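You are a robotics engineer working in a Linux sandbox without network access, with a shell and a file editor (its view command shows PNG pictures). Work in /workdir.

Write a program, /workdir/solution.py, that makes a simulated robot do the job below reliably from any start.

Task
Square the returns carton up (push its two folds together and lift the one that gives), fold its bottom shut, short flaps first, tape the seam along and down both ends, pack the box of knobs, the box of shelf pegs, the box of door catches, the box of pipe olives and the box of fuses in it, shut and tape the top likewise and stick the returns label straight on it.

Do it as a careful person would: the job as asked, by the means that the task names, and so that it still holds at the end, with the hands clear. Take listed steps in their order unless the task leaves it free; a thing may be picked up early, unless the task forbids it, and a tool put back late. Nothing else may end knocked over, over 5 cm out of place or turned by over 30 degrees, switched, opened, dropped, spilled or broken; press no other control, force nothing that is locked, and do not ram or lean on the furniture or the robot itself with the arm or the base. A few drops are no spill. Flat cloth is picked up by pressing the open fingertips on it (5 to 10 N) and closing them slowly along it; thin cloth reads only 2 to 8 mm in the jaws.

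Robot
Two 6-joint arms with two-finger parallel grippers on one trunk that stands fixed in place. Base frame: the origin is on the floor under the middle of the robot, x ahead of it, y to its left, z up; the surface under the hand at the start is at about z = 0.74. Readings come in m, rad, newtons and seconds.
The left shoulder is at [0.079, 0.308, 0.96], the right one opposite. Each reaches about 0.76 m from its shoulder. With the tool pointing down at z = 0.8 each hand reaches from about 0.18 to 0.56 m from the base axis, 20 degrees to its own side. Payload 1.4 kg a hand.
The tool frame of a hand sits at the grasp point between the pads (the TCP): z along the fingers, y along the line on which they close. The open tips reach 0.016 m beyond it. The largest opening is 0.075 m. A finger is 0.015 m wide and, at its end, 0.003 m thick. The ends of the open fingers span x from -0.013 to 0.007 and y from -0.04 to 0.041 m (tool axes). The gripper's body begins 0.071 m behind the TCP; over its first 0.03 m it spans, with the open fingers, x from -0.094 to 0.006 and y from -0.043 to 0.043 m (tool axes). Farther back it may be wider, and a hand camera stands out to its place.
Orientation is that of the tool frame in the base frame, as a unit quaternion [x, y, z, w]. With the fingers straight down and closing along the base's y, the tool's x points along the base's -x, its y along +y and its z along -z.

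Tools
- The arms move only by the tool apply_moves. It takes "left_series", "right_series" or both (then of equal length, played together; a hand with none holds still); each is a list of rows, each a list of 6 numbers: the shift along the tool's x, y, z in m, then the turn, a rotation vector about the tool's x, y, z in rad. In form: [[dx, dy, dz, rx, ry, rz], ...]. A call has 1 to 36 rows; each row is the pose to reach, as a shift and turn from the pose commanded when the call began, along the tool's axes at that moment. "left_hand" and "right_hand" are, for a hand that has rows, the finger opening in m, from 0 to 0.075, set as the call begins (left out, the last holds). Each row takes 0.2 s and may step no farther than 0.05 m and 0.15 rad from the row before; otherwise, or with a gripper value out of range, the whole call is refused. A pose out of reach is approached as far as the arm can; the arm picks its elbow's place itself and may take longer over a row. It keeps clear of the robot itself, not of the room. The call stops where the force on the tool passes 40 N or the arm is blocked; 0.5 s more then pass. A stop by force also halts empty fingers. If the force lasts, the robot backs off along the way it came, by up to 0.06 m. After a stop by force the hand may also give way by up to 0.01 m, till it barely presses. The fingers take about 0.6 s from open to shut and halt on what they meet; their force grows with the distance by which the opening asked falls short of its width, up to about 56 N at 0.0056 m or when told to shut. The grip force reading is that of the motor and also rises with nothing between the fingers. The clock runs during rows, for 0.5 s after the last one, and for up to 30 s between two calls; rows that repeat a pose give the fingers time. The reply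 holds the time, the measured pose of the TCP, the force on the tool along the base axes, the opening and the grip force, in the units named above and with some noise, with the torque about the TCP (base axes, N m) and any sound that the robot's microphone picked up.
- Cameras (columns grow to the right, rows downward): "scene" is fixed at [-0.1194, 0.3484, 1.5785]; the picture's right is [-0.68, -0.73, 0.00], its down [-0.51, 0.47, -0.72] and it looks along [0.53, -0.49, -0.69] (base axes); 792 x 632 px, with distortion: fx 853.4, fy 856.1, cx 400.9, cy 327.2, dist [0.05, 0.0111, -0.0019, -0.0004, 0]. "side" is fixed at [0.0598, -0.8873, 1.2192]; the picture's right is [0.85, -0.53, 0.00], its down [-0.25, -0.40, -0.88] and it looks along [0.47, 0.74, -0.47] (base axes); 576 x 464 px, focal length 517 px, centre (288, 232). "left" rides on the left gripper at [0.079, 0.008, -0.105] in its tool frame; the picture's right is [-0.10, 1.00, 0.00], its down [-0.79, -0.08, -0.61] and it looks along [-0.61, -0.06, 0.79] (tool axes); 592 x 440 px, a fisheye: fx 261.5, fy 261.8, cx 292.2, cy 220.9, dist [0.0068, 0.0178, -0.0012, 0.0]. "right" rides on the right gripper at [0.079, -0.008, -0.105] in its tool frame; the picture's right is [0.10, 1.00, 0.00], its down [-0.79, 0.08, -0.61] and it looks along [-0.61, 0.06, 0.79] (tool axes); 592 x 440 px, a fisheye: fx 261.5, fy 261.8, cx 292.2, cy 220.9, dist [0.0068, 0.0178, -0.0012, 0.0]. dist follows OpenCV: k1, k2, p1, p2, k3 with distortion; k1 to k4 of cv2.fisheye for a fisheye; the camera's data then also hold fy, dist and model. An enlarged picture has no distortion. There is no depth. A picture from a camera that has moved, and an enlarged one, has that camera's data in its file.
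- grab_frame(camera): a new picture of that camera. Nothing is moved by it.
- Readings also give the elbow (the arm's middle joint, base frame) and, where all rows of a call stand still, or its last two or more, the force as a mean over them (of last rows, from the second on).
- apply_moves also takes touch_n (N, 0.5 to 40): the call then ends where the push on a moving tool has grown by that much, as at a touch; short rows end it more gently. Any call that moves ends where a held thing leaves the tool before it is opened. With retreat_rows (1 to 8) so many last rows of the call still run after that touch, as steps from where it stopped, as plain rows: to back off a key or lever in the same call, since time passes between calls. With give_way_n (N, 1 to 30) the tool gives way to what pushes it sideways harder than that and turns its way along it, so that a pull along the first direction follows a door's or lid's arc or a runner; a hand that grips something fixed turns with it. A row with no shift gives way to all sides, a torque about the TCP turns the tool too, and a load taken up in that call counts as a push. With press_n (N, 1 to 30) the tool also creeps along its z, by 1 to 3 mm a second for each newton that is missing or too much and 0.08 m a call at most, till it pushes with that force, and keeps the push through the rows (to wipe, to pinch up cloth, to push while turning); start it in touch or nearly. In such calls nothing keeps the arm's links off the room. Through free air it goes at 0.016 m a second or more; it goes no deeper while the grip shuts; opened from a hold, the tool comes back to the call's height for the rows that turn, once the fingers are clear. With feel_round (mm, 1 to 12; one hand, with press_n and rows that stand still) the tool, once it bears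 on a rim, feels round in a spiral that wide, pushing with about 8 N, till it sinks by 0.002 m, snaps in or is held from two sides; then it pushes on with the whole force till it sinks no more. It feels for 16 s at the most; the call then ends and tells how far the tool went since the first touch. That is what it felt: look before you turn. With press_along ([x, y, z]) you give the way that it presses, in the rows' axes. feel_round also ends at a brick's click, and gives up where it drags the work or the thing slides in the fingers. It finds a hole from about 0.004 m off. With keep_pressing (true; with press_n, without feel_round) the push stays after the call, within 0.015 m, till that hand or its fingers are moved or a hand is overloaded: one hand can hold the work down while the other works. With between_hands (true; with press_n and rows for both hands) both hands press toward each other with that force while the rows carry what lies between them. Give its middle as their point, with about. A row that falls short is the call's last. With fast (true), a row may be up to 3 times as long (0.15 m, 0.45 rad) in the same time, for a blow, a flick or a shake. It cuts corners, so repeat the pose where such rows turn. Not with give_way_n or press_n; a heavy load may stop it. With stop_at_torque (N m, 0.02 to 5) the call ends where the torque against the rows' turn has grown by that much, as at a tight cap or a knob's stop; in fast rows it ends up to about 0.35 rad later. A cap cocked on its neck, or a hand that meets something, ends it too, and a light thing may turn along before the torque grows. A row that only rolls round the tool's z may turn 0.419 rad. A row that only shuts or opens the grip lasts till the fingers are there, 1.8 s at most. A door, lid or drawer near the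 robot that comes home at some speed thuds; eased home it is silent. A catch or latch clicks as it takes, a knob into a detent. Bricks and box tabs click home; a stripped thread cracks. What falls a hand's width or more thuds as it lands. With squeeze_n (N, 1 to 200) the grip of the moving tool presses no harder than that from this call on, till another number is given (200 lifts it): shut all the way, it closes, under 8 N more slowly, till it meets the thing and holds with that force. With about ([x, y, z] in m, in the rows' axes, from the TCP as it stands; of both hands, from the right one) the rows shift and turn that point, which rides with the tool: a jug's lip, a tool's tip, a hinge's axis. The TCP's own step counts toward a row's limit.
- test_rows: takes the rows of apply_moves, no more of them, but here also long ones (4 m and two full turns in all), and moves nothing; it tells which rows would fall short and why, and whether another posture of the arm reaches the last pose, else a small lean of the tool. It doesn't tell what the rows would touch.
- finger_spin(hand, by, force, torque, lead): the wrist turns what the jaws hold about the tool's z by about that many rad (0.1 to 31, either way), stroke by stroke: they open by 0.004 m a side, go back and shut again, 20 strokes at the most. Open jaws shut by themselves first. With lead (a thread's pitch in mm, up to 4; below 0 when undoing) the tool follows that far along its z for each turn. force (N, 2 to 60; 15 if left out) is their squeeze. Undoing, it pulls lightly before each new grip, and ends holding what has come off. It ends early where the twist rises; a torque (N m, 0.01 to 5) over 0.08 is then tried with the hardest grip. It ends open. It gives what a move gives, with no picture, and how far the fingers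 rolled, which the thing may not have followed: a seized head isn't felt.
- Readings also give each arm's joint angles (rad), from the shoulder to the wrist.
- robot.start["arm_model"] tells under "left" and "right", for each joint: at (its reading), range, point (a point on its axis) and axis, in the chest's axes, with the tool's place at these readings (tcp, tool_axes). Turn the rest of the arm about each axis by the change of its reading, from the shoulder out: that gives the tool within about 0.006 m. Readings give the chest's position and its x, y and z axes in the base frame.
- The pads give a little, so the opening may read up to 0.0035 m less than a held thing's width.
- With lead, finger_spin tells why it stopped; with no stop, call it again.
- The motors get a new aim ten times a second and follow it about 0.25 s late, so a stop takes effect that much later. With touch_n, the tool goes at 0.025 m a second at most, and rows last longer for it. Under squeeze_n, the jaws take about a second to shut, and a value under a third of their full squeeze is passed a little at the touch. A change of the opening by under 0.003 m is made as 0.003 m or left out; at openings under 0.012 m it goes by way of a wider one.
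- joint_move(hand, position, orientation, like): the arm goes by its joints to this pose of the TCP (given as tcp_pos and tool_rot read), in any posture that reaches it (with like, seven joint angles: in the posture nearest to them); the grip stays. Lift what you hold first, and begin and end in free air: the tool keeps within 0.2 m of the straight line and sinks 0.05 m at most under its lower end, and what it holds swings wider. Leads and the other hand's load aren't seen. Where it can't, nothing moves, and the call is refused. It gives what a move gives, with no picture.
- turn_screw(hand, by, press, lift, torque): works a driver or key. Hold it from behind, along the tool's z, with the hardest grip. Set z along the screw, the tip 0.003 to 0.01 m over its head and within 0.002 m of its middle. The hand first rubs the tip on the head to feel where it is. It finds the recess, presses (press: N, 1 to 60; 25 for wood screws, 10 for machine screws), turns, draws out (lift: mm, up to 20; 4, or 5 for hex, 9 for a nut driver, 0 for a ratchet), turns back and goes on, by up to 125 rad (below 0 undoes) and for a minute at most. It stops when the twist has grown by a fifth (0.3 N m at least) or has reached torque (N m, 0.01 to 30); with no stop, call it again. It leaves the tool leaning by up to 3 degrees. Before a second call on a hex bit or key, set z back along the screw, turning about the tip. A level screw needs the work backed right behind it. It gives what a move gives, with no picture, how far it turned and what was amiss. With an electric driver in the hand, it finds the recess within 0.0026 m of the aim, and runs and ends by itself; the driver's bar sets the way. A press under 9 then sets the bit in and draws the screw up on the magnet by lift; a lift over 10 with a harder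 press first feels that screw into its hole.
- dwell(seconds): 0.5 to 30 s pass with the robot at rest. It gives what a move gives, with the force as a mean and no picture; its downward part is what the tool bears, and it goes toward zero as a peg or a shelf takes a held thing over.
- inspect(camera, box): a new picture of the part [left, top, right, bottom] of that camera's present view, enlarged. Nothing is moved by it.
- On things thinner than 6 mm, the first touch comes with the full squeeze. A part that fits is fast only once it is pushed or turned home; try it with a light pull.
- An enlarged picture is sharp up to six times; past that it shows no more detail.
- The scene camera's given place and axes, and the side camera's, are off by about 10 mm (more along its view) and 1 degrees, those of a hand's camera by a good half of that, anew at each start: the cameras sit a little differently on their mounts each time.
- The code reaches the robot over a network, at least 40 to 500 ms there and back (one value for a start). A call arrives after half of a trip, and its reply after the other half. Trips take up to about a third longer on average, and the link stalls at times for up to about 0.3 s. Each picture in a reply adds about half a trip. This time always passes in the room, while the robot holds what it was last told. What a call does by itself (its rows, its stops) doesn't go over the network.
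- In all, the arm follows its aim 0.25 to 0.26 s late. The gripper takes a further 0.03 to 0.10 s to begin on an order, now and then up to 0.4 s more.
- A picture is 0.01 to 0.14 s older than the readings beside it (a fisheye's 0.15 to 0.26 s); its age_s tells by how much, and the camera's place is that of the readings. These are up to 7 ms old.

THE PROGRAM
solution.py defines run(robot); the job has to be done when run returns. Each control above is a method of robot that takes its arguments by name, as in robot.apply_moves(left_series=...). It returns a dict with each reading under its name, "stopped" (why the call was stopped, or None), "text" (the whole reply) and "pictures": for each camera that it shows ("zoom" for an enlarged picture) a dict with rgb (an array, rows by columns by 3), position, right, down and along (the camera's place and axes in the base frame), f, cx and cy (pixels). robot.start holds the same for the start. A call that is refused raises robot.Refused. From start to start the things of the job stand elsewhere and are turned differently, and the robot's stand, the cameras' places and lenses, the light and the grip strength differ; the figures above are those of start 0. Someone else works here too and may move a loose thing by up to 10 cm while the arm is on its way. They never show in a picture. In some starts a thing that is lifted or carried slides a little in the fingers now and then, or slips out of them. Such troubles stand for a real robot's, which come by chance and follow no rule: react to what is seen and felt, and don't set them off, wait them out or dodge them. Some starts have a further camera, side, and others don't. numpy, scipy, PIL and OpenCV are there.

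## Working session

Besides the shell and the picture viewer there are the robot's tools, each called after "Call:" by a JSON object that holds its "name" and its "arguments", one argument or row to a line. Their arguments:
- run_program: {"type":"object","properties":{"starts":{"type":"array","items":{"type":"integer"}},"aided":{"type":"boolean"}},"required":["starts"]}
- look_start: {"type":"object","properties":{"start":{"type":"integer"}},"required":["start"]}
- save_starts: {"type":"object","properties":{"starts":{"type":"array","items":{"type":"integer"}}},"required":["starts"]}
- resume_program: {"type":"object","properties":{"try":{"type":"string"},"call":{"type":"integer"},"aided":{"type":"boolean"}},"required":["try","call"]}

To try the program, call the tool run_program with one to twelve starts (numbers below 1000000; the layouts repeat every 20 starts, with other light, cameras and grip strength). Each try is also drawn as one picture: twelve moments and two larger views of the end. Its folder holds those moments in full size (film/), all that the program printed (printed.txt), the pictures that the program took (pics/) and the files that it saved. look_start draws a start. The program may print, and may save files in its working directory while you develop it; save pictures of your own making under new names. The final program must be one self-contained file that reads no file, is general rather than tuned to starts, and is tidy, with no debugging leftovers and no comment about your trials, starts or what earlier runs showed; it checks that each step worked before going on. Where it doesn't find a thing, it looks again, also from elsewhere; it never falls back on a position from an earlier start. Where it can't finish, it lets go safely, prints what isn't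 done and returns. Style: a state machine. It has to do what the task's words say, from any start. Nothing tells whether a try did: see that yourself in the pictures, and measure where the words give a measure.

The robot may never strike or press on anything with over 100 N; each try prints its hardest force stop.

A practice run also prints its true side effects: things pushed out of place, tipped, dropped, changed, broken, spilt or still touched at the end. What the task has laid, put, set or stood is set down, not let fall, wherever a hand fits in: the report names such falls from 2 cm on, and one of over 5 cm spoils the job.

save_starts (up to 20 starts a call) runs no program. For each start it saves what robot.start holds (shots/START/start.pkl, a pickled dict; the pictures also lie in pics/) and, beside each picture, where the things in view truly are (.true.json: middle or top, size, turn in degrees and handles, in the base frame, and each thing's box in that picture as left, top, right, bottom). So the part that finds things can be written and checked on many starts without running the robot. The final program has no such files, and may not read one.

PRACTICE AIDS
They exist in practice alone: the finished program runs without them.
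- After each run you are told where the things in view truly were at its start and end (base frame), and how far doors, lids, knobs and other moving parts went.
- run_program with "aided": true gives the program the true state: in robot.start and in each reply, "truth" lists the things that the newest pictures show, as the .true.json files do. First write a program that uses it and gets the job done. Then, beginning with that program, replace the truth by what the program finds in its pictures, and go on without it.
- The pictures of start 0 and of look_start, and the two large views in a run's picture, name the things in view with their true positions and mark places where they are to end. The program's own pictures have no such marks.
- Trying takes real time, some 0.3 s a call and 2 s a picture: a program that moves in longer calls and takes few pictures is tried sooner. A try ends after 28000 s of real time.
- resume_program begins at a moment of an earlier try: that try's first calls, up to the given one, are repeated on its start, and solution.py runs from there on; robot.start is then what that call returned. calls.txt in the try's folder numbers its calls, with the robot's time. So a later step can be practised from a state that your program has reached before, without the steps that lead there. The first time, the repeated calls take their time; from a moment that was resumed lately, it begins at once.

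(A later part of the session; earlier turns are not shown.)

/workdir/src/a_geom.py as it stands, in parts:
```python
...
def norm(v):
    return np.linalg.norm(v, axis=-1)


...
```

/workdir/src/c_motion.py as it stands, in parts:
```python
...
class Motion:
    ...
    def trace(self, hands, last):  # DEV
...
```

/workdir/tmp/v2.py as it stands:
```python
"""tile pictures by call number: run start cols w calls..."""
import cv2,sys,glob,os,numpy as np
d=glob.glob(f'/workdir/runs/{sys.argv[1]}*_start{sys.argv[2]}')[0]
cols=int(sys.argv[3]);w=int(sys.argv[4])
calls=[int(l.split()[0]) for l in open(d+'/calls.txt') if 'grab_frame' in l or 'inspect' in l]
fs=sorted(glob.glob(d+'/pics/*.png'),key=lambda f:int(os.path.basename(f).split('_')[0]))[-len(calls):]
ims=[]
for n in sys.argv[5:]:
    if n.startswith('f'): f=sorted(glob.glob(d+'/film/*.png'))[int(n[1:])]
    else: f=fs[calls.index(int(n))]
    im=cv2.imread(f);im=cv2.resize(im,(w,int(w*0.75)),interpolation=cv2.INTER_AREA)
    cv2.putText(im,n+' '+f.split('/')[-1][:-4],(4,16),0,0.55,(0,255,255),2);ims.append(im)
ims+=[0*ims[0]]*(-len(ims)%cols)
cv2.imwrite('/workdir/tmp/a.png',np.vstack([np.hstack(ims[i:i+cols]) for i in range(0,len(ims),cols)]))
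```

```bash
cd /workdir && cat src/c_motion.py
```

```text
# ----------------------------------------------------------------------------
# Moving the arms.
# ----------------------------------------------------------------------------
ROW_TIME, ROW_SHIFT, ROW_TURN, ROWS = 0.2, 0.049, 0.148, 36
SIDE = {"left": 1, "right": -1}
PARKED = {hand: pose((0.27, 0.5 * side, 1.0), aimed(0.75 * side, 0.35)) for hand, side in SIDE.items()}


class Slipped(Trouble):
    """A held thing has left the fingers."""


class Blocked(Trouble):
    """An arm can't follow its command."""


class Crowded(Trouble):
    """The robot would stop a move, since it takes an arm too near itself or the other one."""


class Path:
    """Poses for a tool, and how it is to push in each: with a force at a point of the tool, and a twist."""

    def __init__(self, poses, force=NOWHERE, point=TIP, twist=NOWHERE):
        self.poses = np.reshape(poses, (-1, 4, 4))
        force = np.broadcast_to(force, (len(self.poses), 3))
        self.wrench = np.hstack([force, twist + np.cross(along(self.poses, point), force)])


class Arm:
    """One arm: where it is, where it is meant to be, and what it holds."""

    def __init__(self, hand, reply):
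        self.hand = hand
        self.linkage = AS_READ[hand]
        self.read(reply)
        self.rest()
        self.let_go()

    def read(self, reply):
        R = Rotation.from_quat(reply[self.hand + "_tool_rot"]).as_matrix()
        self.reported = pose(reply[self.hand + "_tcp_pos"], R)
        self.readings = AS_READ[self.hand].inverse(self.reported)[0]
        self.angles = reply[self.hand + "_joint angles"]
        self.width = reply[self.hand + "_gripper_width"]

    def rest(self):
        """Takes the present posture for the one that is commanded."""
        self.meant = self.sent = self.readings
        self.wrench, self.trend, self.trim = np.zeros((3, 6))

    def take(self, weight, middle, balls=NO_BALLS):
        self.weight, self.middle, self.held = weight, middle, balls

    def let_go(self):
        self.take(0.0, NOWHERE)

    @property
    def joints(self):
        """The readings, less what the joints give under the present load."""
        return self.readings - self.linkage.give * (self.sent - self.readings)

    @property
    def now(self):
        return self.linkage.forward(self.joints)

    @property
    def goal(self):
        return self.linkage.forward(self.meant)

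    def balls(self, Q=None, width=None):
        return self.linkage.balls(self.joints if Q is None else Q, self.width if width is None else width, self.held)

    def bearing(self, poses, wrench):
        """The postures for some poses, and those to command so that the soft joints hold them under load."""
        Q = self.linkage.inverse(poses)[0]
        load = np.concatenate(np.broadcast_arrays(Z, np.cross(along(poses, self.middle), Z)), -1) * self.weight
        return Q, Q + self.linkage.torques(Q, wrench + load) * (1 + self.linkage.give) / STIFFNESS

    def strain(self, poses, loaded):
        """How far commanded postures lie ahead of their poses, as a share of what an arm bears for long."""
        distance, angle = gap(self.linkage.forward(loaded), poses)
        return np.maximum(distance / 0.12, angle / 0.42)

    def commands(self, poses, wrench, brief=False):
        """The postures to command for a row of poses, each joint led by as much as friction holds it back."""
        (Q, loaded), trends = self.bearing(poses, wrench), []
        if not brief:
            loaded = Q + times(1 / np.maximum(self.strain(poses, loaded), 1), loaded - Q)
        for step in np.diff(np.vstack([self.meant, Q]), axis=0):
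            self.trend = np.clip(self.trend + step / 0.006, -1, 1)
            trends.append(self.trend)
        self.meant, self.wrench = Q[-1], wrench[-1]
        return np.clip(loaded + FRICTION_LAG * trends + self.trim, JOINT_LOW, JOINT_HIGH)


class Motion:
    """Plans free ways for the two arms, and turns poses in the base frame into rows."""

    def __init__(self, robot):
        self.robot = robot
        self.arms = {hand: Arm(hand, robot.start) for hand in HANDS}
        self.room = dict(FIXTURES)
        self.heard = []

    def read(self, reply):
        for arm in self.arms.values():
            arm.read(reply)
        self.heard += [sound.strip() for sound in str(reply.get("heard") or "").split(",") if sound]
        self.reply = reply  # DEV
        return reply

    def blocks(self, but=()):
        return [b for name, blocks in self.room.items() if name not in but for b in blocks]

    def rate(self, hand, poses, width=0.0, but=(), solid=(), held=NO_BALLS, wrench=None, **exempt):
        """How well an arm can take each row of poses: about its least gap, in m, or below zero.
        A stretched elbow rates low, since the force readings run wild there."""
        arm = self.arms[hand]
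        Q, spare = arm.linkage.inverse(poses)
        if wrench is not None:
            loaded = arm.bearing(poses, wrench)[1]
            spare = np.minimum(spare, 0.05 + np.minimum(loaded - JOINT_LOW, JOINT_HIGH - loaded).min(-1))
        spare = np.atleast_1d(spare.min(-1))
        score, reached = spare - 1, spare > 0.04
        if reached.any():
            Q = Q.reshape(-1, *Q.shape[-2:])[reached]
            gaps = gaps_of(arm.linkage.balls(Q, width, held), [*self.blocks(but), *solid], **exempt)
            gaps = np.minimum(gaps, 0.0025 + 0.07 * np.maximum(Q[..., 2] - STRETCHED, 0))
            score[reached] = np.minimum(gaps.min(-1), 0.08 * spare[reached])
        return score

    def move(self, paths, speed=0.1, turn=0.7, grip=None, hold=0, brief=False, **options):
        """Takes each hand of paths through its poses, all in step, and sets the grips that are named."""
        paths = {hand: path if isinstance(path, Path) else Path(path) for hand, path in paths.items()}
        count = max([len(path.poses) for path in paths.values()] + [1])
        ways, lengths = {}, np.zeros(count)
        for hand in {*paths, *(grip or ())}:
            arm = self.arms[hand]
            poses, wrench = arm.goal[None], arm.wrench[None]
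            if hand in paths:
                poses, wrench = np.concatenate([poses, paths[hand].poses]), np.vstack([wrench, paths[hand].wrench])
            index = np.minimum(np.arange(count + 1), len(poses) - 1)
            ways[hand] = poses[index], wrench[index]
            told = arm.linkage.forward(arm.bearing(*ways[hand])[1])
            distance, angle = gap(told[:-1], told[1:])
            lengths = np.max([lengths, distance / (speed * ROW_TIME), angle / (turn * ROW_TIME)], 0)
        marks = np.concatenate([[0], np.cumsum(lengths + 1e-6)])
        stops = [0] + [marks[i + 1] for i in range(count) if i == count - 1 or lengths[i:i + 2].max() > 1]
        rows = np.concatenate([np.linspace(a, b, math.ceil(b - a) + 1)[1:] for a, b in zip(stops, stops[1:])])
        place = np.interp(np.pad(rows, (0, hold), "edge"), marks, np.arange(count + 1))
        i = np.minimum(place.astype(int), count - 1)
        s = place - i
        self.send({hand: self.arms[hand].commands(between(poses[i], poses[i + 1], s),
                                                  wrench[i] + times(s, wrench[i + 1] - wrench[i]), brief)
                   for hand, (poses, wrench) in ways.items()}, grip, **options)

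    def send(self, postures, grip=None, tested=False, **options):
        """Plays rows of postures, with more of them between those that lie too far apart."""
        postures = {hand: np.vstack([self.arms[hand].sent, Q]) for hand, Q in postures.items()}
        while True:
            poses = {hand: AS_READ[hand].forward(Q) for hand, Q in postures.items()}
            steps = [np.maximum(*np.divide(gap(T[:-1], T[1:]), [[ROW_SHIFT], [ROW_TURN]])) for T in poses.values()]
            long = np.flatnonzero(np.max(steps, 0) > 1)
            if not len(long):
                break
            postures = {hand: np.insert(Q, long + 1, (Q[long] + Q[long + 1]) / 2, 0) for hand, Q in postures.items()}
        call = {hand + "_hand": float(np.clip(width, 0, OPEN)) for hand, width in (grip or {}).items()}
        first = 0
        while first < len(steps[0]):
            rows = {hand: inv(T[first]) @ T[first + 1:first + 1 + ROWS] for hand, T in poses.items()}
            wide = np.max([gap(S, pose())[1] for S in rows.values()], 0) > 2.6
            n = int(np.argmax(wide)) if wide.any() else len(wide)
            series = {hand + "_series": np.hstack([origin(S), rotvec(S[:, :3, :3])])[:n].round(6).tolist() for hand, S in rows.items()}
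            if tested and any("fall short" in key for key in self.robot.test_rows(**series)):
                note("!!! crowded", self.robot.test_rows(**series)["text"][:200])  # DEV
                for arm in map(self.arms.get, postures):
                    arm.meant, arm.wrench = arm.joints, np.zeros(6)
                raise Crowded("the arms are in each other's way")
            reply = self.read(self.robot.apply_moves(**series, **call, **options))
            first, call = first + n, {}
            for hand, Q in postures.items():
                self.arms[hand].sent = Q[first]
            self.trace(postures, first == len(steps[0]))  # DEV
            self.check(reply, postures)

    def check(self, reply, hands):
        """Raises Trouble if a call was cut short, with the commanded poses known again."""
        short = [key for key in reply if key.startswith(("left hand", "right hand"))]
        if not reply["stopped"] and not short:
            return
        for hand in sorted(HANDS, key=lambda hand: hand in hands):
            self.anchor(self.arms[hand])
        why = reply["stopped"] or short[0]
        if "robot's body" in reply["text"]:
            self.room["robot"] = [(T, half + 0.01) for T, half in self.room["robot"]]
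        raise (Slipped if "left the tool" in why else Blocked if "blocked" in why else Trouble)(why.split(";")[0])

    def anchor(self, arm):
        """Commands an arm to stay where it is, with what it holds."""
        arm.rest()
        Q, loaded = arm.bearing(arm.goal, arm.wrench)
        arm.sent = arm.readings + loaded - Q
        T = AS_READ[arm.hand].forward(arm.sent)
        try:
            self.read(self.robot.joint_move(hand=arm.hand, position=origin(T).tolist(), like=arm.angles,
                                            orientation=Rotation.from_matrix(T[:3, :3]).as_quat().tolist()))
        except self.robot.Refused:
            arm.rest()

    def grip(self, widths, hold=2, **options):
        self.move({}, grip=widths, hold=hold, **options)

    def off_course(self, hand):
        arm = self.arms[hand]
        return origin(arm.now) - origin(arm.goal)

    def settle(self, *hands, within=0.002):
        """Takes up what the joints' friction has left of the way to the poses that are meant.
        A hand that is farther off has met something, and is left as it is."""
        for most in (0.014, 0.022, 0.022):
            postures = {}
            for arm in map(self.arms.get, hands):
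                distance, angle = gap(arm.now, arm.goal)
                if within < max(distance, 0.1 * angle) < most:
                    left = np.clip(arm.linkage.step(arm.meant, nudge_between(arm.now, arm.goal)), -0.06, 0.06)
                    trend = np.where(np.abs(left) > 0.002, np.sign(left), arm.trend)
                    arm.trim = arm.trim + np.where(trend * arm.trend > 0, left, 0)
                    arm.trend = trend
                    postures[arm.hand] = arm.commands(arm.goal[None], arm.wrench[None]).repeat(2, 0)
            if not postures:
                return
            self.send(postures)
            hands, within = list(postures), 1.4 * within

    def way(self, hand, T, width, other, margin, wary=0.0):
        """Postures along a free way to a pose, with the other arm in the posture given, if any; or None.
        A wary way keeps so much farther from that arm."""
        arm, solid = self.arms[hand], self.blocks()
        partner = (vec(0, 0, -9)[None], vec(0.0)) if other is None else self.arms[OTHER[hand]].balls(other)
        goal = np.clip(arm.linkage.inverse(T)[0], JOINT_LOW, JOINT_HIGH)
        if gaps_of(arm.balls(goal, width), [], other=partner) < 0.002:
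            return None

        def gaps(Q):
            """Besides the gaps: the wrist stays ahead of the shoulder, and the elbow bent."""
            out = dot(arm.linkage.chain(Q)[0][..., 4, :] - SHOULDER[hand], heading(Q[..., 0]))
            balls = arm.balls(Q, width)
            bent = np.minimum(out - 0.03, 0.1 * (Q[..., 2] - STRETCHED))
            return np.stack([np.minimum(gaps_of(balls, solid), bent), off_balls(*balls, *partner) - wary], -1)

        return route(arm.meant, goal, gaps, margin)

    def ways(self, goals, widths, margin, wary=0.0):
        """A free way for each hand, if they go one after the other; or None."""
        orders = [list(goals), list(goals)[::-1]][:len(goals)]
        for order, margin in [(order, m) for m in (margin, margin / 2, margin / 5) for order in orders]:
            ways, other = {}, self.arms[OTHER[order[0]]].joints
            for hand in order:
                ways[hand] = self.way(hand, goals[hand], widths[hand], other, margin, wary)
                if ways[hand] is None:
                    break
                other = ways[hand][-1]
            else:
                return ways
        for hand in goals: note("  no way", hand, origin(self.arms[hand].now).round(2), origin(goals[hand]).round(2), "other", origin(self.arms[OTHER[hand]].now).round(2), [(n, round(float(gaps_of(self.arms[hand].balls(Q, widths[hand]), b)), 3)) for Q in (self.arms[hand].meant, self.arms[hand].linkage.inverse(goals[hand])[0]) for n, b in self.room.items() if gaps_of(self.arms[hand].balls(Q, widths[hand]), b) < 0.01], [round(float(gaps_of(self.arms[hand].balls(Q, widths[hand]), [], other=self.arms[OTHER[hand]].balls())), 3) for Q in (self.arms[hand].meant, self.arms[hand].linkage.inverse(goals[hand])[0])])  # DEV
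        return None

    def travel(self, goals, grip=None, margin=0.025):
        """Goes to poses through free air, round whatever is in the way."""
        grip = grip or {}
        widths = {hand: max(self.arms[hand].width, grip.get(hand, 0)) for hand in goals}
        for wary in (0, 0.015, 0.03, 0.05):
            ways = self.ways(goals, widths, margin, wary)
            if ways is None and len(goals) == 2 and goals is not PARKED:
                self.travel(PARKED)
                ways = self.ways(goals, widths, margin, wary)
            if ways is None:
                break
            with contextlib.suppress(Crowded):
                return self.follow(ways, widths, grip, margin + 2 * wary)
        raise Trouble("an arm finds no free way")

    def follow(self, ways, widths, grip, margin):
        """Takes the arms along free ways: both at once where they keep a margin between them, else in turn."""
        turns = [{hand: Q} for hand, Q in ways.items()]
        if len(ways) == 2:
            count = max(map(len, ways.values()))
            both = {hand: ndimage.zoom(Q, (count / len(Q), 1), order=1, mode="nearest") for hand, Q in ways.items()}
            left, right = (self.arms[hand].balls(both[hand], widths[hand]) for hand in HANDS)
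            if off_balls(*left, *right).min() > margin:
                turns = [both]
        for postures in turns:
            for hand in postures:
                self.arms[hand].trim = np.zeros(6)
            self.move({hand: self.arms[hand].linkage.forward(Q) for hand, Q in postures.items()}, 0.23, 0.68,
                      {hand: grip[hand] for hand in postures if hand in grip}, hold=1, tested=True)

    def calls(self):  # DEV
        return getattr(self.robot, "_n", 1) - 1 + getattr(self, "base", 0)  # DEV

    def trace(self, hands, last):  # DEV
        reply = self.reply  # DEV
        s = f"[{self.calls()}] t={reply['time_s']:.1f}"  # DEV
        for h in sorted(hands):  # DEV
            arm = self.arms[h]  # DEV
            e = (origin(arm.now) - origin(arm.goal)) * 1000 * last  # DEV
            a = deg(gap(arm.now, arm.goal)[1]) * last  # DEV
            s += f" {h[0]} p={(origin(arm.now) * 1000).round().astype(int).tolist()} e={e.round().astype(int).tolist()} a={a:.0f}{' q=%.2f/%.2f' % (arm.readings[2], arm.sent[2]) if arm.readings[2] < 0.85 else ''} F={np.round(reply[h + '_force']).astype(int).tolist()} w={arm.width * 1000:.0f}{'/%.0f' % reply[h + '_gripper_force'] if reply[h + '_gripper_force'] > 3 and arm.width > 0.0009 else ''}".replace(", ", ",")  # DEV
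        s += "".join(f" | {k}: {v}" for k, v in reply.items() if v and not k.startswith(("left_", "right_", "chest", "text", "time_s", "pictures", "truth", "arm_model", "stops so", "stopped in")) and "joints allow" not in k)  # DEV
        note("   ", s[:300])  # DEV
```

```bash
cd /workdir && sed -n '/^ *\[162\]/,$p' runs/081_start346/trace.txt | cut -c1-200 | sed 's/^ *//' | head -70; ./py tmp/v2.py 081 346 3 520 f0 f6 f11 81 99 112
```

```text
[162] t=183.2 r p=[770,-142,756] e=[0,-1,-4] a=1 q=0.67/0.67 F=[-5,-1,1] w=0
[163] t=185.4 r p=[758,-100,754] e=[2,-7,-6] a=1 q=0.77/0.80 F=[5,1,-2] w=0
[164] t=186.8 r p=[759,-106,808] e=[-1,2,-7] a=1 F=[-1,0,0] w=0
see confirm pipe olives [166] sc+ri share 0.50 m 0.70 n 58 0.50 p [ 0.745 -0.06   0.753] yaw 120.0 TRUE [0.76, -0.057, 0.756] 130.0 0
shuttle pipe olives by right lean 55 skew 0 to [ 0.35  -0.695  0.756] 90.0
[168] t=190.8 r p=[695,-88,826] e=[-1,0,-6] a=1 F=[3,1,1] w=75
see confirm pipe olives [170] sc+ri share 1.00 m 1.05 n 36 1.00 p [ 0.75  -0.057  0.752] yaw 128.1 TRUE [0.76, -0.057, 0.756] 130.0 0
!!! TROUBLE CLEAR the pipe olives isn't where it was thought to be
[171] t=192.0 l p=[586,23,926] e=[-2,1,-5] a=1 F=[3,-1,0] w=74 r p=[692,-89,821] e=[-3,-1,-5] a=1 F=[0,0,0] w=75
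[172] t=193.2 l p=[586,23,926] e=[-3,2,-5] a=1 F=[2,0,0] w=74 r p=[692,-89,821] e=[-3,-1,-5] a=1 F=[-1,1,1] w=75
=== CLEAR call 172 t=193.2 real 233
[174] t=197.7 l p=[392,-66,922] e=[0,0,0] a=0 F=[2,-3,0] w=74 r p=[538,-291,898] e=[0,0,0] a=0 F=[2,1,0] w=75
[176] t=200.1 l p=[325,-94,966] e=[0,2,-6] a=1 F=[1,-1,0] w=74 r p=[439,-333,914] e=[0,1,-2] a=0 F=[2,1,1] w=75
see watch [179] sc+le+ri share 0.95 m 0.95 n 443 0.97/0.91/0.98 p [ 0.492 -0.29   0.747] wall [ 0.455 -0.213  0.742] yaw -64.7 up -0.00 corner 2 flaps [0, 0, 0, -1] TRUE [0.461, -0.215, 0.742] yaw -
=== CLEAR call 179 t=200.1 real 242
site [ 0.435 -0.14   0.74 ] -50.0 0.012
site [ 0.46  -0.155  0.74 ] -52.0 0.0
plan reach the pipe olives: 0.2646 (1 of 2)
sweep pipe olives right [ 0.75  -0.057  0.756] [ 0.73  -0.     0.756] [ 0.85  0.3  -0.42]
[181] t=204.4 l p=[419,-19,942] e=[-1,1,1] a=0 F=[-1,1,-1] w=74
[183] t=209.3 r p=[750,-131,820] e=[0,0,0] a=0 F=[-7,-2,1] w=0
[185] t=210.6 r p=[766,-111,817] e=[0,-1,2] a=0 q=0.76/0.75 F=[-2,-2,0] w=0
see confirm pipe olives [187] sc+ri share 0.86 m 0.95 n 78 0.79/1.00 p [ 0.75  -0.055  0.749] yaw 129.9 TRUE [0.76, -0.057, 0.756] 130.0 0
[188] t=212.4 r p=[766,-108,764] e=[0,1,4] a=0 q=0.64/0.61 F=[-6,-1,3] w=0
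[189] t=213.4 r p=[769,-107,763] e=[3,1,3] a=1 q=0.60/0.61 F=[-4,-2,1] w=0
[190] t=214.4 r p=[765,-107,756] e=[-1,1,-4] a=0 q=0.62/0.63 F=[4,0,-2] w=0
[191] t=215.4 r p=[766,-109,755] e=[0,0,-5] a=0 q=0.62/0.63 F=[1,0,-1] w=0
[192] t=218.2 r p=[743,-43,755] e=[3,-8,-5] a=1 q=0.76/0.76 F=[1,0,-1] w=0
[193] t=219.6 r p=[746,-50,808] e=[1,-1,-6] a=0 q=0.84/0.86 F=[3,1,-2] w=0
see confirm pipe olives [195] sc+ri share 0.86 m 0.95 n 50 0.86 p [ 0.745 -0.001  0.751] yaw 111.7 TRUE [0.754, 0.001, 0.756] 113.0 0
plan reach the pipe olives: -1.0000 (0 of 2)
!!! TROUBLE CLEAR the arms can't reach the pipe olives
[196] t=221.0 l p=[420,-20,943] e=[0,0,0] a=0 F=[0,0,0] w=74 r p=[747,-51,810] e=[1,-2,1] a=0 q=0.84/0.82 F=[-4,-2,1] w=0
[197] t=222.2 l p=[420,-20,943] e=[0,0,0] a=0 F=[-2,0,0] w=74
=== CLEAR call 197 t=222.2 real 266
[199] t=225.2 l p=[331,-59,938] e=[0,2,-4] a=1 F=[1,-2,1] w=74 r p=[461,-349,917] e=[-1,-2,-2] a=0 F=[2,0,0] w=0
see watch [202] sc+le+ri share 0.95 m 0.95 n 403 0.93/0.96/0.95 p [ 0.492 -0.29   0.746] wall [ 0.456 -0.213  0.743] yaw -64.7 up 0.00 corner 2 flaps [0, -1, -1, -1] TRUE [0.461, -0.215, 0.742] yaw 
=== CLEAR call 202 t=225.2 real 272
site [ 0.435 -0.14   0.74 ] -50.0 0.012
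site [ 0.46  -0.155  0.74 ] -52.0 0.0
plan reach the pipe olives: -1.0000 (0 of 2)
!!! TROUBLE CLEAR the arms can't reach the pipe olives
[203] t=228.1 l p=[331,-59,937] e=[0,0,0] a=0 F=[0,0,1] w=74 r p=[460,-350,917] e=[-1,-2,0] a=0 F=[1,0,0] w=0
[204] t=229.2 l p=[331,-59,937] e=[0,0,0] a=0 F=[1,-2,2] w=74
=== CLEAR call 204 t=229.2 real 277
[206] t=232.1 l p=[292,-92,938] e=[-2,0,-3] a=1 F=[0,0,-1] w=74 r p=[454,-374,906] e=[-1,1,1] a=0 F=[-1,1,0] w=0
see watch [209] sc+le+ri share 0.96 m 0.96 n 432 0.96/0.97/0.96 p [ 0.492 -0.29   0.746] wall [ 0.456 -0.213  0.742] yaw -64.7 up 0.00 corner 2 flaps [0, -1, -1, -1] TRUE [0.461, -0.215, 0.742] yaw 
=== CLEAR call 209 t=232.1 real 283
site [ 0.435 -0.14   0.74 ] -50.0 0.012
site [ 0.46  -0.155  0.74 ] -52.0 0.0
plan reach the pipe olives: -1.0000 (0 of 2)
!!! TROUBLE CLEAR the arms can't reach the pipe olives
[210] t=235.0 l p=[290,-93,938] e=[-1,0,0] a=0 F=[0,-2,0] w=74 r p=[454,-375,906] e=[0,-1,0] a=0 F=[0,2,1] w=0
[211] t=236.2 l p=[290,-93,938] e=[-2,0,0] a=0 F=[1,-1,1] w=74
=== CLEAR call 211 t=236.2 real 287
[213] t=238.7 l p=[263,-129,940] e=[0,1,-1] a=0 F=[-1,2,-1] w=74 r p=[410,-390,971] e=[0,0,-3] a=1 F=[2,-2,0] w=0
see watch [216] sc+le+ri share 0.99 m 0.99 n 466 0.99/1.00/0.97 p [ 0.492 -0.291  0.746] wall [ 0.456 -0.214  0.742] yaw -64.8 up 0.00 corner 2 flaps [0, -1, -1, -2] TRUE [0.461, -0.215, 0.742] yaw 
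=== CLEAR call 216 t=238.7 real 293
site [ 0.435 -0.14   0.74 ] -50.0 0.012
site [ 0.46  -0.155  0.74 ] -52.0 0.0
plan reach the pipe olives: -1.0000 (0 of 2)
!!! TROUBLE CLEAR the arms can't reach the pipe olives
[217] t=241.5 l p=[262,-130,941] e=[-1,-1,1] a=0 F=[0,1,-1] w=74 r p=[410,-390,971] e=[-1,0,-1] a=0 F=[-1,2,0] w=0
[218] t=242.7 l p=[262,-130,941] e=[-1,-1,0] a=0 F=[0,0,1] w=74
[220] t=247.1 l p=[270,502,1001] e=[0,2,1] a=1 F=[0,2,0] w=74 r p=[270,-498,1000] e=[0,2,0] a=0 F=[2,-1,2] w=0
```

View /workdir/tmp/a.png

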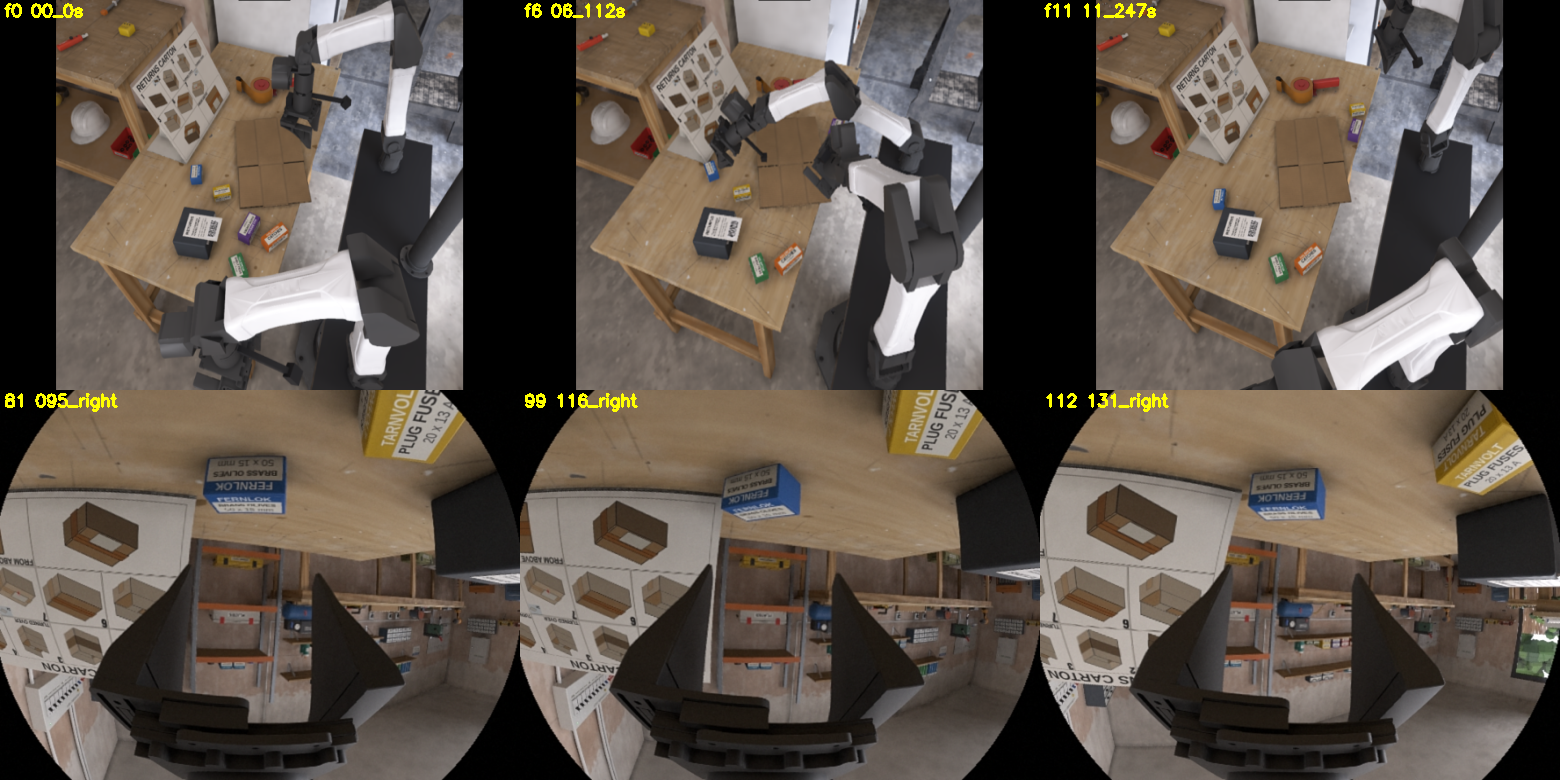

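```bash
cd /workdir && cat > tmp/q1.py <<'E'
import re,glob,collections,numpy as np
b=collections.defaultdict(list)
for f in glob.glob('runs/*/trace.txt'):
    for l in open(f):
        for m in re.finditer(r'e=\[([-\d,]+)\] a=\d+ q=([-\d.]+)/([-\d.]+) F=\[([-\d,]+)\]',l):
            e=np.array(eval(m[1]));q=float(m[2]);F=np.array(eval(m[4]))
            b[round(q*20)/20].append((np.linalg.norm(F),e[2],e[0],f[5:18]))
for q in sorted(b):
    a=np.array([x[:3] for x in b[q]])
    print(q,len(a),'F med/max',np.median(a[:,0]).round(),a[:,0].max().round(),'ez',np.percentile(a[:,1],[5,50,95]).round(),'ex',np.percentile(a[:,2],[5,50,95]).round(), set(x[3] for x in b[q]) if q<0.52 else '')
E
./py tmp/q1.py; grep -n "STRETCHED\|FRICTION_LAG\|JOINT_LOW =\|JOINT_HIGH =" src/*.py | cut -c1-220; sed -n '/^class Linkage/,/^AS_READ/p' src/a_geom.py
```

```text
0.25 1 F med/max 5.0 5.0 ez [3. 3. 3.] ex [0. 0. 0.] {'065_start181/'}
0.3 3 F med/max 3.0 3.0 ez [-7. -6.  6.] ex [-2.  0.  0.] {'065_start202/', '073_start274/'}
0.35 2 F med/max 3.0 4.0 ez [-8. -4.  1.] ex [-2. -0.  1.] {'073_start274/', '073_start269/'}
0.4 4 F med/max 4.0 6.0 ez [-8. -2.  6.] ex [-4. -0.  5.] {'073_start274/', '068_start245/', '065_start181/', '065_start189/'}
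0.45 8 F med/max 4.0 12.0 ez [-14.   2.   8.] ex [-9.  0.  4.] {'068_start245/', '073_start296/', '065_start189/'}
0.5 14 F med/max 4.0 6.0 ez [-9.  2. 18.] ex [-5.  1.  6.] {'081_start333/', '081_start316/', '068_start233/', '073_start269/', '065_start189/', '063_start169/', '068_start245/'}
0.55 34 F med/max 2.0 7.0 ez [-8. -1.  8.] ex [-1.  0.  4.] 
0.6 57 F med/max 4.0 8.0 ez [-12.  -1.  13.] ex [-3.  0.  5.] 
0.65 108 F med/max 4.0 23.0 ez [-9.  0.  5.] ex [-3.  0.  4.] 
0.7 298 F med/max 3.0 22.0 ez [-9.  0.  8.] ex [-3.  0.  5.] 
0.75 392 F med/max 3.0 22.0 ez [-6.  1.  7.] ex [-3.  0.  4.] 
0.8 699 F med/max 3.0 22.0 ez [-7.  0.  5.] ex [-3.  0.  3.] 
0.85 399 F med/max 3.0 24.0 ez [-7.  0.  6.] ex [-3.  0.  4.] 
src/a_geom.py:192:JOINT_LOW = vec(-2.58, -1.535, 0.34, -1.535, -1.42, -2.059)
src/a_geom.py:193:JOINT_HIGH = vec(2.58, 2.059, 3.054, 1.535, 1.42, 2.059)
src/a_geom.py:194:STRETCHED = 0.55
src/a_geom.py:196:FRICTION_LAG = vec(4, 10, 10, 7, 7, 5) / 1000
src/c_motion.py:96:        return np.clip(loaded + FRICTION_LAG * trends + self.trim, JOINT_LOW, JOINT_HIGH)
src/c_motion.py:131:            gaps = np.minimum(gaps, 0.0025 + 0.07 * np.maximum(Q[..., 2] - STRETCHED, 0))
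src/c_motion.py:251:            bent = np.minimum(out - 0.03, 0.1 * (Q[..., 2] - STRETCHED))
class Linkage:
    """Where an arm truly is for its joints' readings. Its errors are those of its stand (a shift and a tilt),
    of its six readings and of its camera's mount (a shift and a turn along the tool's axes), and how much
    its large and its small joints give beyond their motors."""

    def __init__(self, hand, errors=np.zeros(19)):
        self.base = pose(SHOULDER[hand] + errors[:3], rot((*errors[3:5], 0)))
        self.offset, self.mount, self.give = errors[5:11], errors[11:17], np.repeat(errors[17:], 3)

    def sag(self, Q):
        return self.offset + self.give / STIFFNESS * own_weight(Q)

    def chain(self, Q):
        """A point on each joint's axis, the axes, and the tool's pose."""
        q = np.moveaxis(Q + self.sag(Q), -1, 0)
        B = self.base[:3, :3]
        out, across, up = heading(q[0]) @ B.T, heading(q[0] + math.pi / 2) @ B.T, B[:, 2]

        def link(angle):
            return times(np.sin(angle), out) + times(np.cos(angle), up)

        pitch = q[1] + q[2] + q[3]
        shoulder = origin(self.base) + SHOULDER_OUT * out
        elbow = shoulder + UPPER_ARM * link(q[1])
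        wrist = elbow + FOREARM * link(q[1] + q[2] - FOREARM_BEND)
        ahead, under = link(pitch), link(pitch + math.pi / 2)
        centre = wrist + WRIST_LINK * ahead
        z = times(np.cos(q[4]), ahead) - times(np.sin(q[4]), across)
        side = np.cross(z, under)
        x = times(np.cos(q[5]), under) + times(np.sin(q[5]), side)
        R = columns(x, np.cross(z, x), z)
        points = np.stack(np.broadcast_arrays(origin(self.base), shoulder, elbow, wrist, centre, centre), -2)
        turns = np.stack(np.broadcast_arrays(up, across, across, across, under, z), -2)
        return points, turns, pose(centre + R @ WRIST_TO_TCP, R)

    def forward(self, Q):
        return self.chain(Q)[2]

    def torques(self, Q, wrench):
        """The joints' torques for a force and a torque at the TCP."""
        points, turns, T = self.chain(Q)
        force, torque = wrench[..., None, :3], wrench[..., None, 3:]
        return dot(turns, torque + np.cross(origin(T)[..., None, :] - points, force))

    def step(self, Q, nudge):
        """A small turn of the joints that gives a small shift and turn of the tool, as far as that is cheap."""
        weights = vec(1, 1, 1, 0.15, 0.15, 0.15)
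        J = self.torques(Q, np.diag(weights))
        return J.T @ np.linalg.solve(J @ J.T + 0.035 ** 2 * np.eye(6), weights * nudge)

    def inverse(self, T):
        """Elbow-up readings for a tool pose, and how far (rad) they stay from their limits."""
        T = inv(self.base) @ T
        cx, cy, cz = np.moveaxis(at(T, -WRIST_TO_TCP), -1, 0)
        yaw = np.arctan2(cy, cx)
        out = times(np.cos(yaw), T[..., 0, :3]) + times(np.sin(yaw), T[..., 1, :3])
        across = times(np.cos(yaw), T[..., 1, :3]) - times(np.sin(yaw), T[..., 0, :3])
        pitch = (np.arctan2(out[..., 2], T[..., 2, 2]) + 0.5) % (2 * math.pi) - 0.5
        r = np.hypot(cx, cy) - SHOULDER_OUT - WRIST_LINK * np.sin(pitch)
        h = cz - WRIST_LINK * np.cos(pitch)
        cos_bend = (r * r + h * h - UPPER_ARM ** 2 - FOREARM ** 2) / (2 * UPPER_ARM * FOREARM)
        bend = np.arccos(np.clip(cos_bend, -1, 1))
        upper = np.arctan2(r, h) - np.arctan2(FOREARM * np.sin(bend), UPPER_ARM + FOREARM * np.cos(bend))
        Q = vec(yaw, upper, bend + FOREARM_BEND, pitch - upper - bend - FOREARM_BEND,
                np.arcsin(np.clip(-across[..., 2], -1, 1)), np.arctan2(across[..., 0], across[..., 1]))
        Q = Q - self.sag(Q - self.sag(Q - self.offset))
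        spare = np.minimum(Q - JOINT_LOW, JOINT_HIGH - Q)
        spare[..., 2] = np.minimum(spare[..., 2], 4 * (0.995 - cos_bend))
        return Q, spare.min(-1)

    def camera(self, Q, mounted=HAND_CAMERA):
        return self.forward(Q) @ nudged(mounted, self.mount)

    def balls(self, Q, width, held=NO_BALLS):
        """Middles and radii of the balls that stand for the arm and for what it holds."""
        points, turns, T = self.chain(Q)
        shoulder, elbow, wrist, centre = np.moveaxis(points[..., 1:5, :], -2, 0)
        across, under = turns[..., 1, :], turns[..., 4, :]
        line = unit(wrist - elbow)
        forearm = pose(elbow, columns(line, across, np.cross(line, across)) @ rot(Y, FOREARM_BEND))
        fingers = FINGER_BALLS + (0, width / 2, 0, 0)
        fingers[1::2, 1] *= -1
        tool = np.vstack([HAND_BALLS, fingers, held])
        middles = [np.stack([shoulder + (elbow - shoulder) * s for s in np.linspace(0, 1, 6)], -2),
                   all_at(forearm, FOREARM_BALLS[:, :3]),
                   np.stack([centre - 0.062 * under, 0.35 * wrist + 0.65 * centre - 0.015 * under], -2), all_at(T, tool[:, :3])]
        return np.concatenate(middles, -2), np.concatenate([[0.042] * 5, [0.047], FOREARM_BALLS[:, 3], [0.038, 0.04], tool[:, 3]])


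AS_READ = {hand: Linkage(hand) for hand in HANDS}
```

```bash
cd /workdir && grep -hE "shuttle .* lean (4[4-9]|5[0-9])|^ *sweep" runs/06[5-9]_*/trace.txt runs/07*/trace.txt runs/081*/trace.txt -H | cut -c1-170 | head -50; cat tmp/dbg.py rv.py
```

```text
runs/065_start181/trace.txt:  shuttle knobs by left lean 44 skew 12 to [0.61  0.18  0.758] 180.0
runs/065_start181/trace.txt:  shuttle shelf pegs by right lean 44 skew 0 to [ 0.69  -0.36   0.755] 0.0
runs/065_start181/trace.txt:  shuttle pipe olives by right lean 44 skew 0 to [ 0.69  -0.46   0.756] 0.0
runs/065_start181/trace.txt:  shuttle fuses by right lean 50 skew 0 to [0.39  0.1   0.754] -90.0
runs/065_start181/trace.txt:  shuttle door catches by right lean 44 skew 0 to [ 0.55  -0.32   0.757] 60.0
runs/065_start181/trace.txt:  shuttle knobs by right lean 44 skew 0 to [ 0.47  -0.4    0.758] 150.0
runs/065_start181/trace.txt:  shuttle shelf pegs by right lean 44 skew 24 to [ 0.45  -0.42   0.755] 30.0
runs/065_start181/trace.txt:  shuttle pipe olives by right lean 44 skew 0 to [ 0.45  -0.44   0.756] 60.0
runs/065_start187/trace.txt:  shuttle fuses by right lean 44 skew -24 to [ 0.325 -0.6    0.754] 30.0
runs/065_start189/trace.txt:  shuttle fuses by left lean 44 skew 0 to [0.565 0.02  0.754] 0.0
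runs/065_start189/trace.txt:  sweep pipe olives left [ 0.705 -0.035  0.756] [ 0.678 -0.121  0.756] [ 0.86 -0.27 -0.42]
runs/065_start189/trace.txt:  shuttle pipe olives by right lean 50 skew 0 to [ 0.325 -0.6    0.756] 90.0
runs/065_start193/trace.txt:  shuttle fuses by right lean 44 skew 12 to [0.275 0.12  0.754] 90.0
runs/065_start197/trace.txt:  shuttle fuses by left lean 44 skew 12 to [0.28  0.1   0.754] 90.0
runs/065_start202/trace.txt:  shuttle fuses by right lean 44 skew 0 to [ 0.345 -0.52   0.754] 120.0
runs/065_start206/trace.txt:  shuttle pipe olives by right lean 50 skew 0 to [ 0.375 -0.6    0.756] 30.0
runs/065_start206/trace.txt:  shuttle shelf pegs by right lean 44 skew -24 to [ 0.455 -0.4    0.755] 0.0
runs/065_start206/trace.txt:  shuttle shelf pegs by right lean 44 skew -24 to [ 0.455 -0.4    0.755] 30.0
runs/065_start212/trace.txt:  shuttle fuses by right lean 44 skew 0 to [ 0.67  -0.4    0.754] 120.0
runs/065_start212/trace.txt:  shuttle fuses by right lean 44 skew 12 to [ 0.45  -0.42   0.754] 120.0
runs/065_start219/trace.txt:  shuttle pipe olives by right lean 44 skew 0 to [0.53  0.08  0.756] 30.0
runs/067_start223/trace.txt:  shuttle fuses by left lean 44 skew -12 to [0.505 0.2   0.754] -90.0
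runs/068_start223/trace.txt:  shuttle fuses by left lean 44 skew -12 to [0.505 0.2   0.754] -90.0
runs/068_start224/trace.txt:  shuttle shelf pegs by left lean 50 skew -12 to [0.41  0.18  0.755] 90.0
runs/068_start224/trace.txt:  shuttle fuses by left lean 44 skew 0 to [0.55  0.18  0.754] 30.0
runs/068_start224/trace.txt:  shuttle fuses by left lean 44 skew 0 to [0.55  0.18  0.754] 30.0
runs/068_start226/trace.txt:  shuttle pipe olives by right lean 50 skew 0 to [ 0.375 -0.6    0.756] 30.0
runs/068_start231/trace.txt:  shuttle pipe olives by left lean 44 skew 0 to [0.25  0.06  0.756] -120.0
runs/068_start231/trace.txt:  shuttle shelf pegs by left lean 44 skew 0 to [0.33  0.02  0.755] 120.0
runs/068_start233/trace.txt:  shuttle fuses by right lean 44 skew 0 to [0.555 0.06  0.754] 0.0
runs/068_start237/trace.txt:  shuttle fuses by left lean 50 skew 12 to [0.295 0.2   0.754] 90.0
runs/068_start238/trace.txt:  shuttle knobs by right lean 50 skew 0 to [ 0.455 -0.42   0.758] 0.0
runs/068_start238/trace.txt:  shuttle shelf pegs by right lean 44 skew -12 to [ 0.455 -0.4    0.755] 30.0
runs/068_start238/trace.txt:  shuttle fuses by left lean 50 skew 12 to [0.375 0.04  0.754] 60.0
runs/068_start245/trace.txt:  shuttle pipe olives by right lean 44 skew 0 to [ 0.635 -0.38   0.756] 60.0
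runs/068_start247/trace.txt:  shuttle fuses by right lean 44 skew -24 to [ 0.325 -0.58   0.754] 30.0
runs/073_start266/trace.txt:  shuttle pipe olives by right lean 50 skew 0 to [ 0.375 -0.59   0.756] 90.0
runs/073_start266/trace.txt:  shuttle shelf pegs by right lean 50 skew -24 to [ 0.455 -0.41   0.755] 0.0
runs/073_start269/trace.txt:  shuttle fuses by left lean 44 skew 0 to [0.545 0.08  0.754] 0.0
runs/073_start269/trace.txt:  sweep pipe olives left [ 0.703 -0.035  0.756] [ 0.676 -0.121  0.756] [ 0.86 -0.27 -0.42]
runs/073_start269/trace.txt:  shuttle pipe olives by right lean 50 skew -24 to [ 0.325 -0.7    0.756] -60.0
runs/073_start273/trace.txt:  shuttle fuses by right lean 44 skew 0 to [ 0.255 -0.635  0.754] -90.0
runs/073_start274/trace.txt:  shuttle pipe olives by left lean 44 skew 0 to [0.525 0.14  0.756] 30.0
runs/073_start274/trace.txt:  shuttle fuses by right lean 50 skew 0 to [0.385 0.06  0.754] -150.0
runs/073_start274/trace.txt:  shuttle pipe olives by right lean 44 skew 12 to [ 0.585 -0.32   0.756] 60.0
runs/073_start281/trace.txt:  shuttle knobs by left lean 44 skew 12 to [0.59  0.16  0.758] 120.0
runs/073_start281/trace.txt:  shuttle shelf pegs by right lean 44 skew 0 to [ 0.69  -0.42   0.755] 0.0
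runs/073_start281/trace.txt:  shuttle pipe olives by right lean 44 skew 0 to [ 0.69  -0.34   0.756] 0.0
runs/073_start281/trace.txt:  shuttle fuses by right lean 50 skew 12 to [ 0.39  -0.86   0.754] 90.0
runs/073_start281/trace.txt:  shuttle shelf pegs by right lean 44 skew 0 to [ 0.47  -0.38   0.755] 0.0
import sys,os
sys.path.insert(0,'/workdir')
import mock as M
from mock import *
os.chdir('/workdir/tmp/mock/s')
def load(i):
    r=Robot(i);d=pickle.load(open(f'/workdir/tmp/mock/{i}/fail.pkl','rb'));j=revive(d,r);r.job=j;return j
"""review helpers: from rv import *; job,views,fit=see('051',5,'0036')"""
import sys,os,glob,pickle
sys.path.insert(0,'/workdir')
exec(''.join(open(f).read() for f in sorted(glob.glob('/workdir/src/*.py'))))
def note(*a): print(*a)
class R0:
    Refused=Exception
def rundir(run,start): return glob.glob(f'/workdir/runs/{run}*_start{start}')[0]
def see(run,start,call,k=0):
    f=sorted(glob.glob(f'{rundir(run,start)}/see/{int(call):04d}_*.pkl'))[k]
    d=pickle.load(open(f,'rb'));job=revive(d['job'],R0());views=unplain(d['views'])
    for v,im in zip(views,d['images']):
        v.rgb=cv2.imdecode(im,1);v.tone=np.log(cv2.GaussianBlur(v.rgb.astype(np.float32),(0,0),0.7)+8)@TONES
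        R=pickle.load(open('/workdir/tmp/tones.pkl','rb'))
        v.tone-=v.cast if hasattr(v,'cast') else (R[start,v.camera]['kraft']-KRAFT_TONE)*(0,1,1) if (start,v.camera) in R else 0
    return job,views,unplain(d['fit'])
def cp(run,start,call): return revive(pickle.load(open(glob.glob(f'{rundir(run,start)}/cp_{int(call):04d}_*')[0],'rb'))['job'],R0())
def tile(ims,cols,w=520,out='/workdir/tmp/a.png'):
    ims=[cv2.resize(i,(w,int(w*ims[0].shape[0]/ims[0].shape[1])),interpolation=cv2.INTER_AREA if i.shape[1]>w else cv2.INTER_CUBIC) for i in ims]
    ims+=[0*ims[0]]*(-len(ims)%cols)
    cv2.imwrite(out,np.vstack([np.hstack(ims[i:i+cols]) for i in range(0,len(ims),cols)])[:,:,::-1])
def mark(im,uv,c=(0,255,0),s=1,o=(0,0),r=2):
    for p in np.reshape(uv,(-1,2)): cv2.circle(im,tuple((((p-o+0.5)*s-0.5)*16).astype(int).tolist()),int(16*r),c,-1,cv2.LINE_AA,4)
def pic(run,start,call):
    d=rundir(run,start);calls=[int(l.split()[0]) for l in open(d+'/calls.txt') if 'grab_frame' in l or 'inspect' in l]
    fs=sorted(glob.glob(d+'/pics/*.png'),key=lambda f:int(os.path.basename(f).split('_')[0]))[-len(calls):]
    return cv2.imread(fs[calls.index(call)])[:,:,::-1].copy()
```

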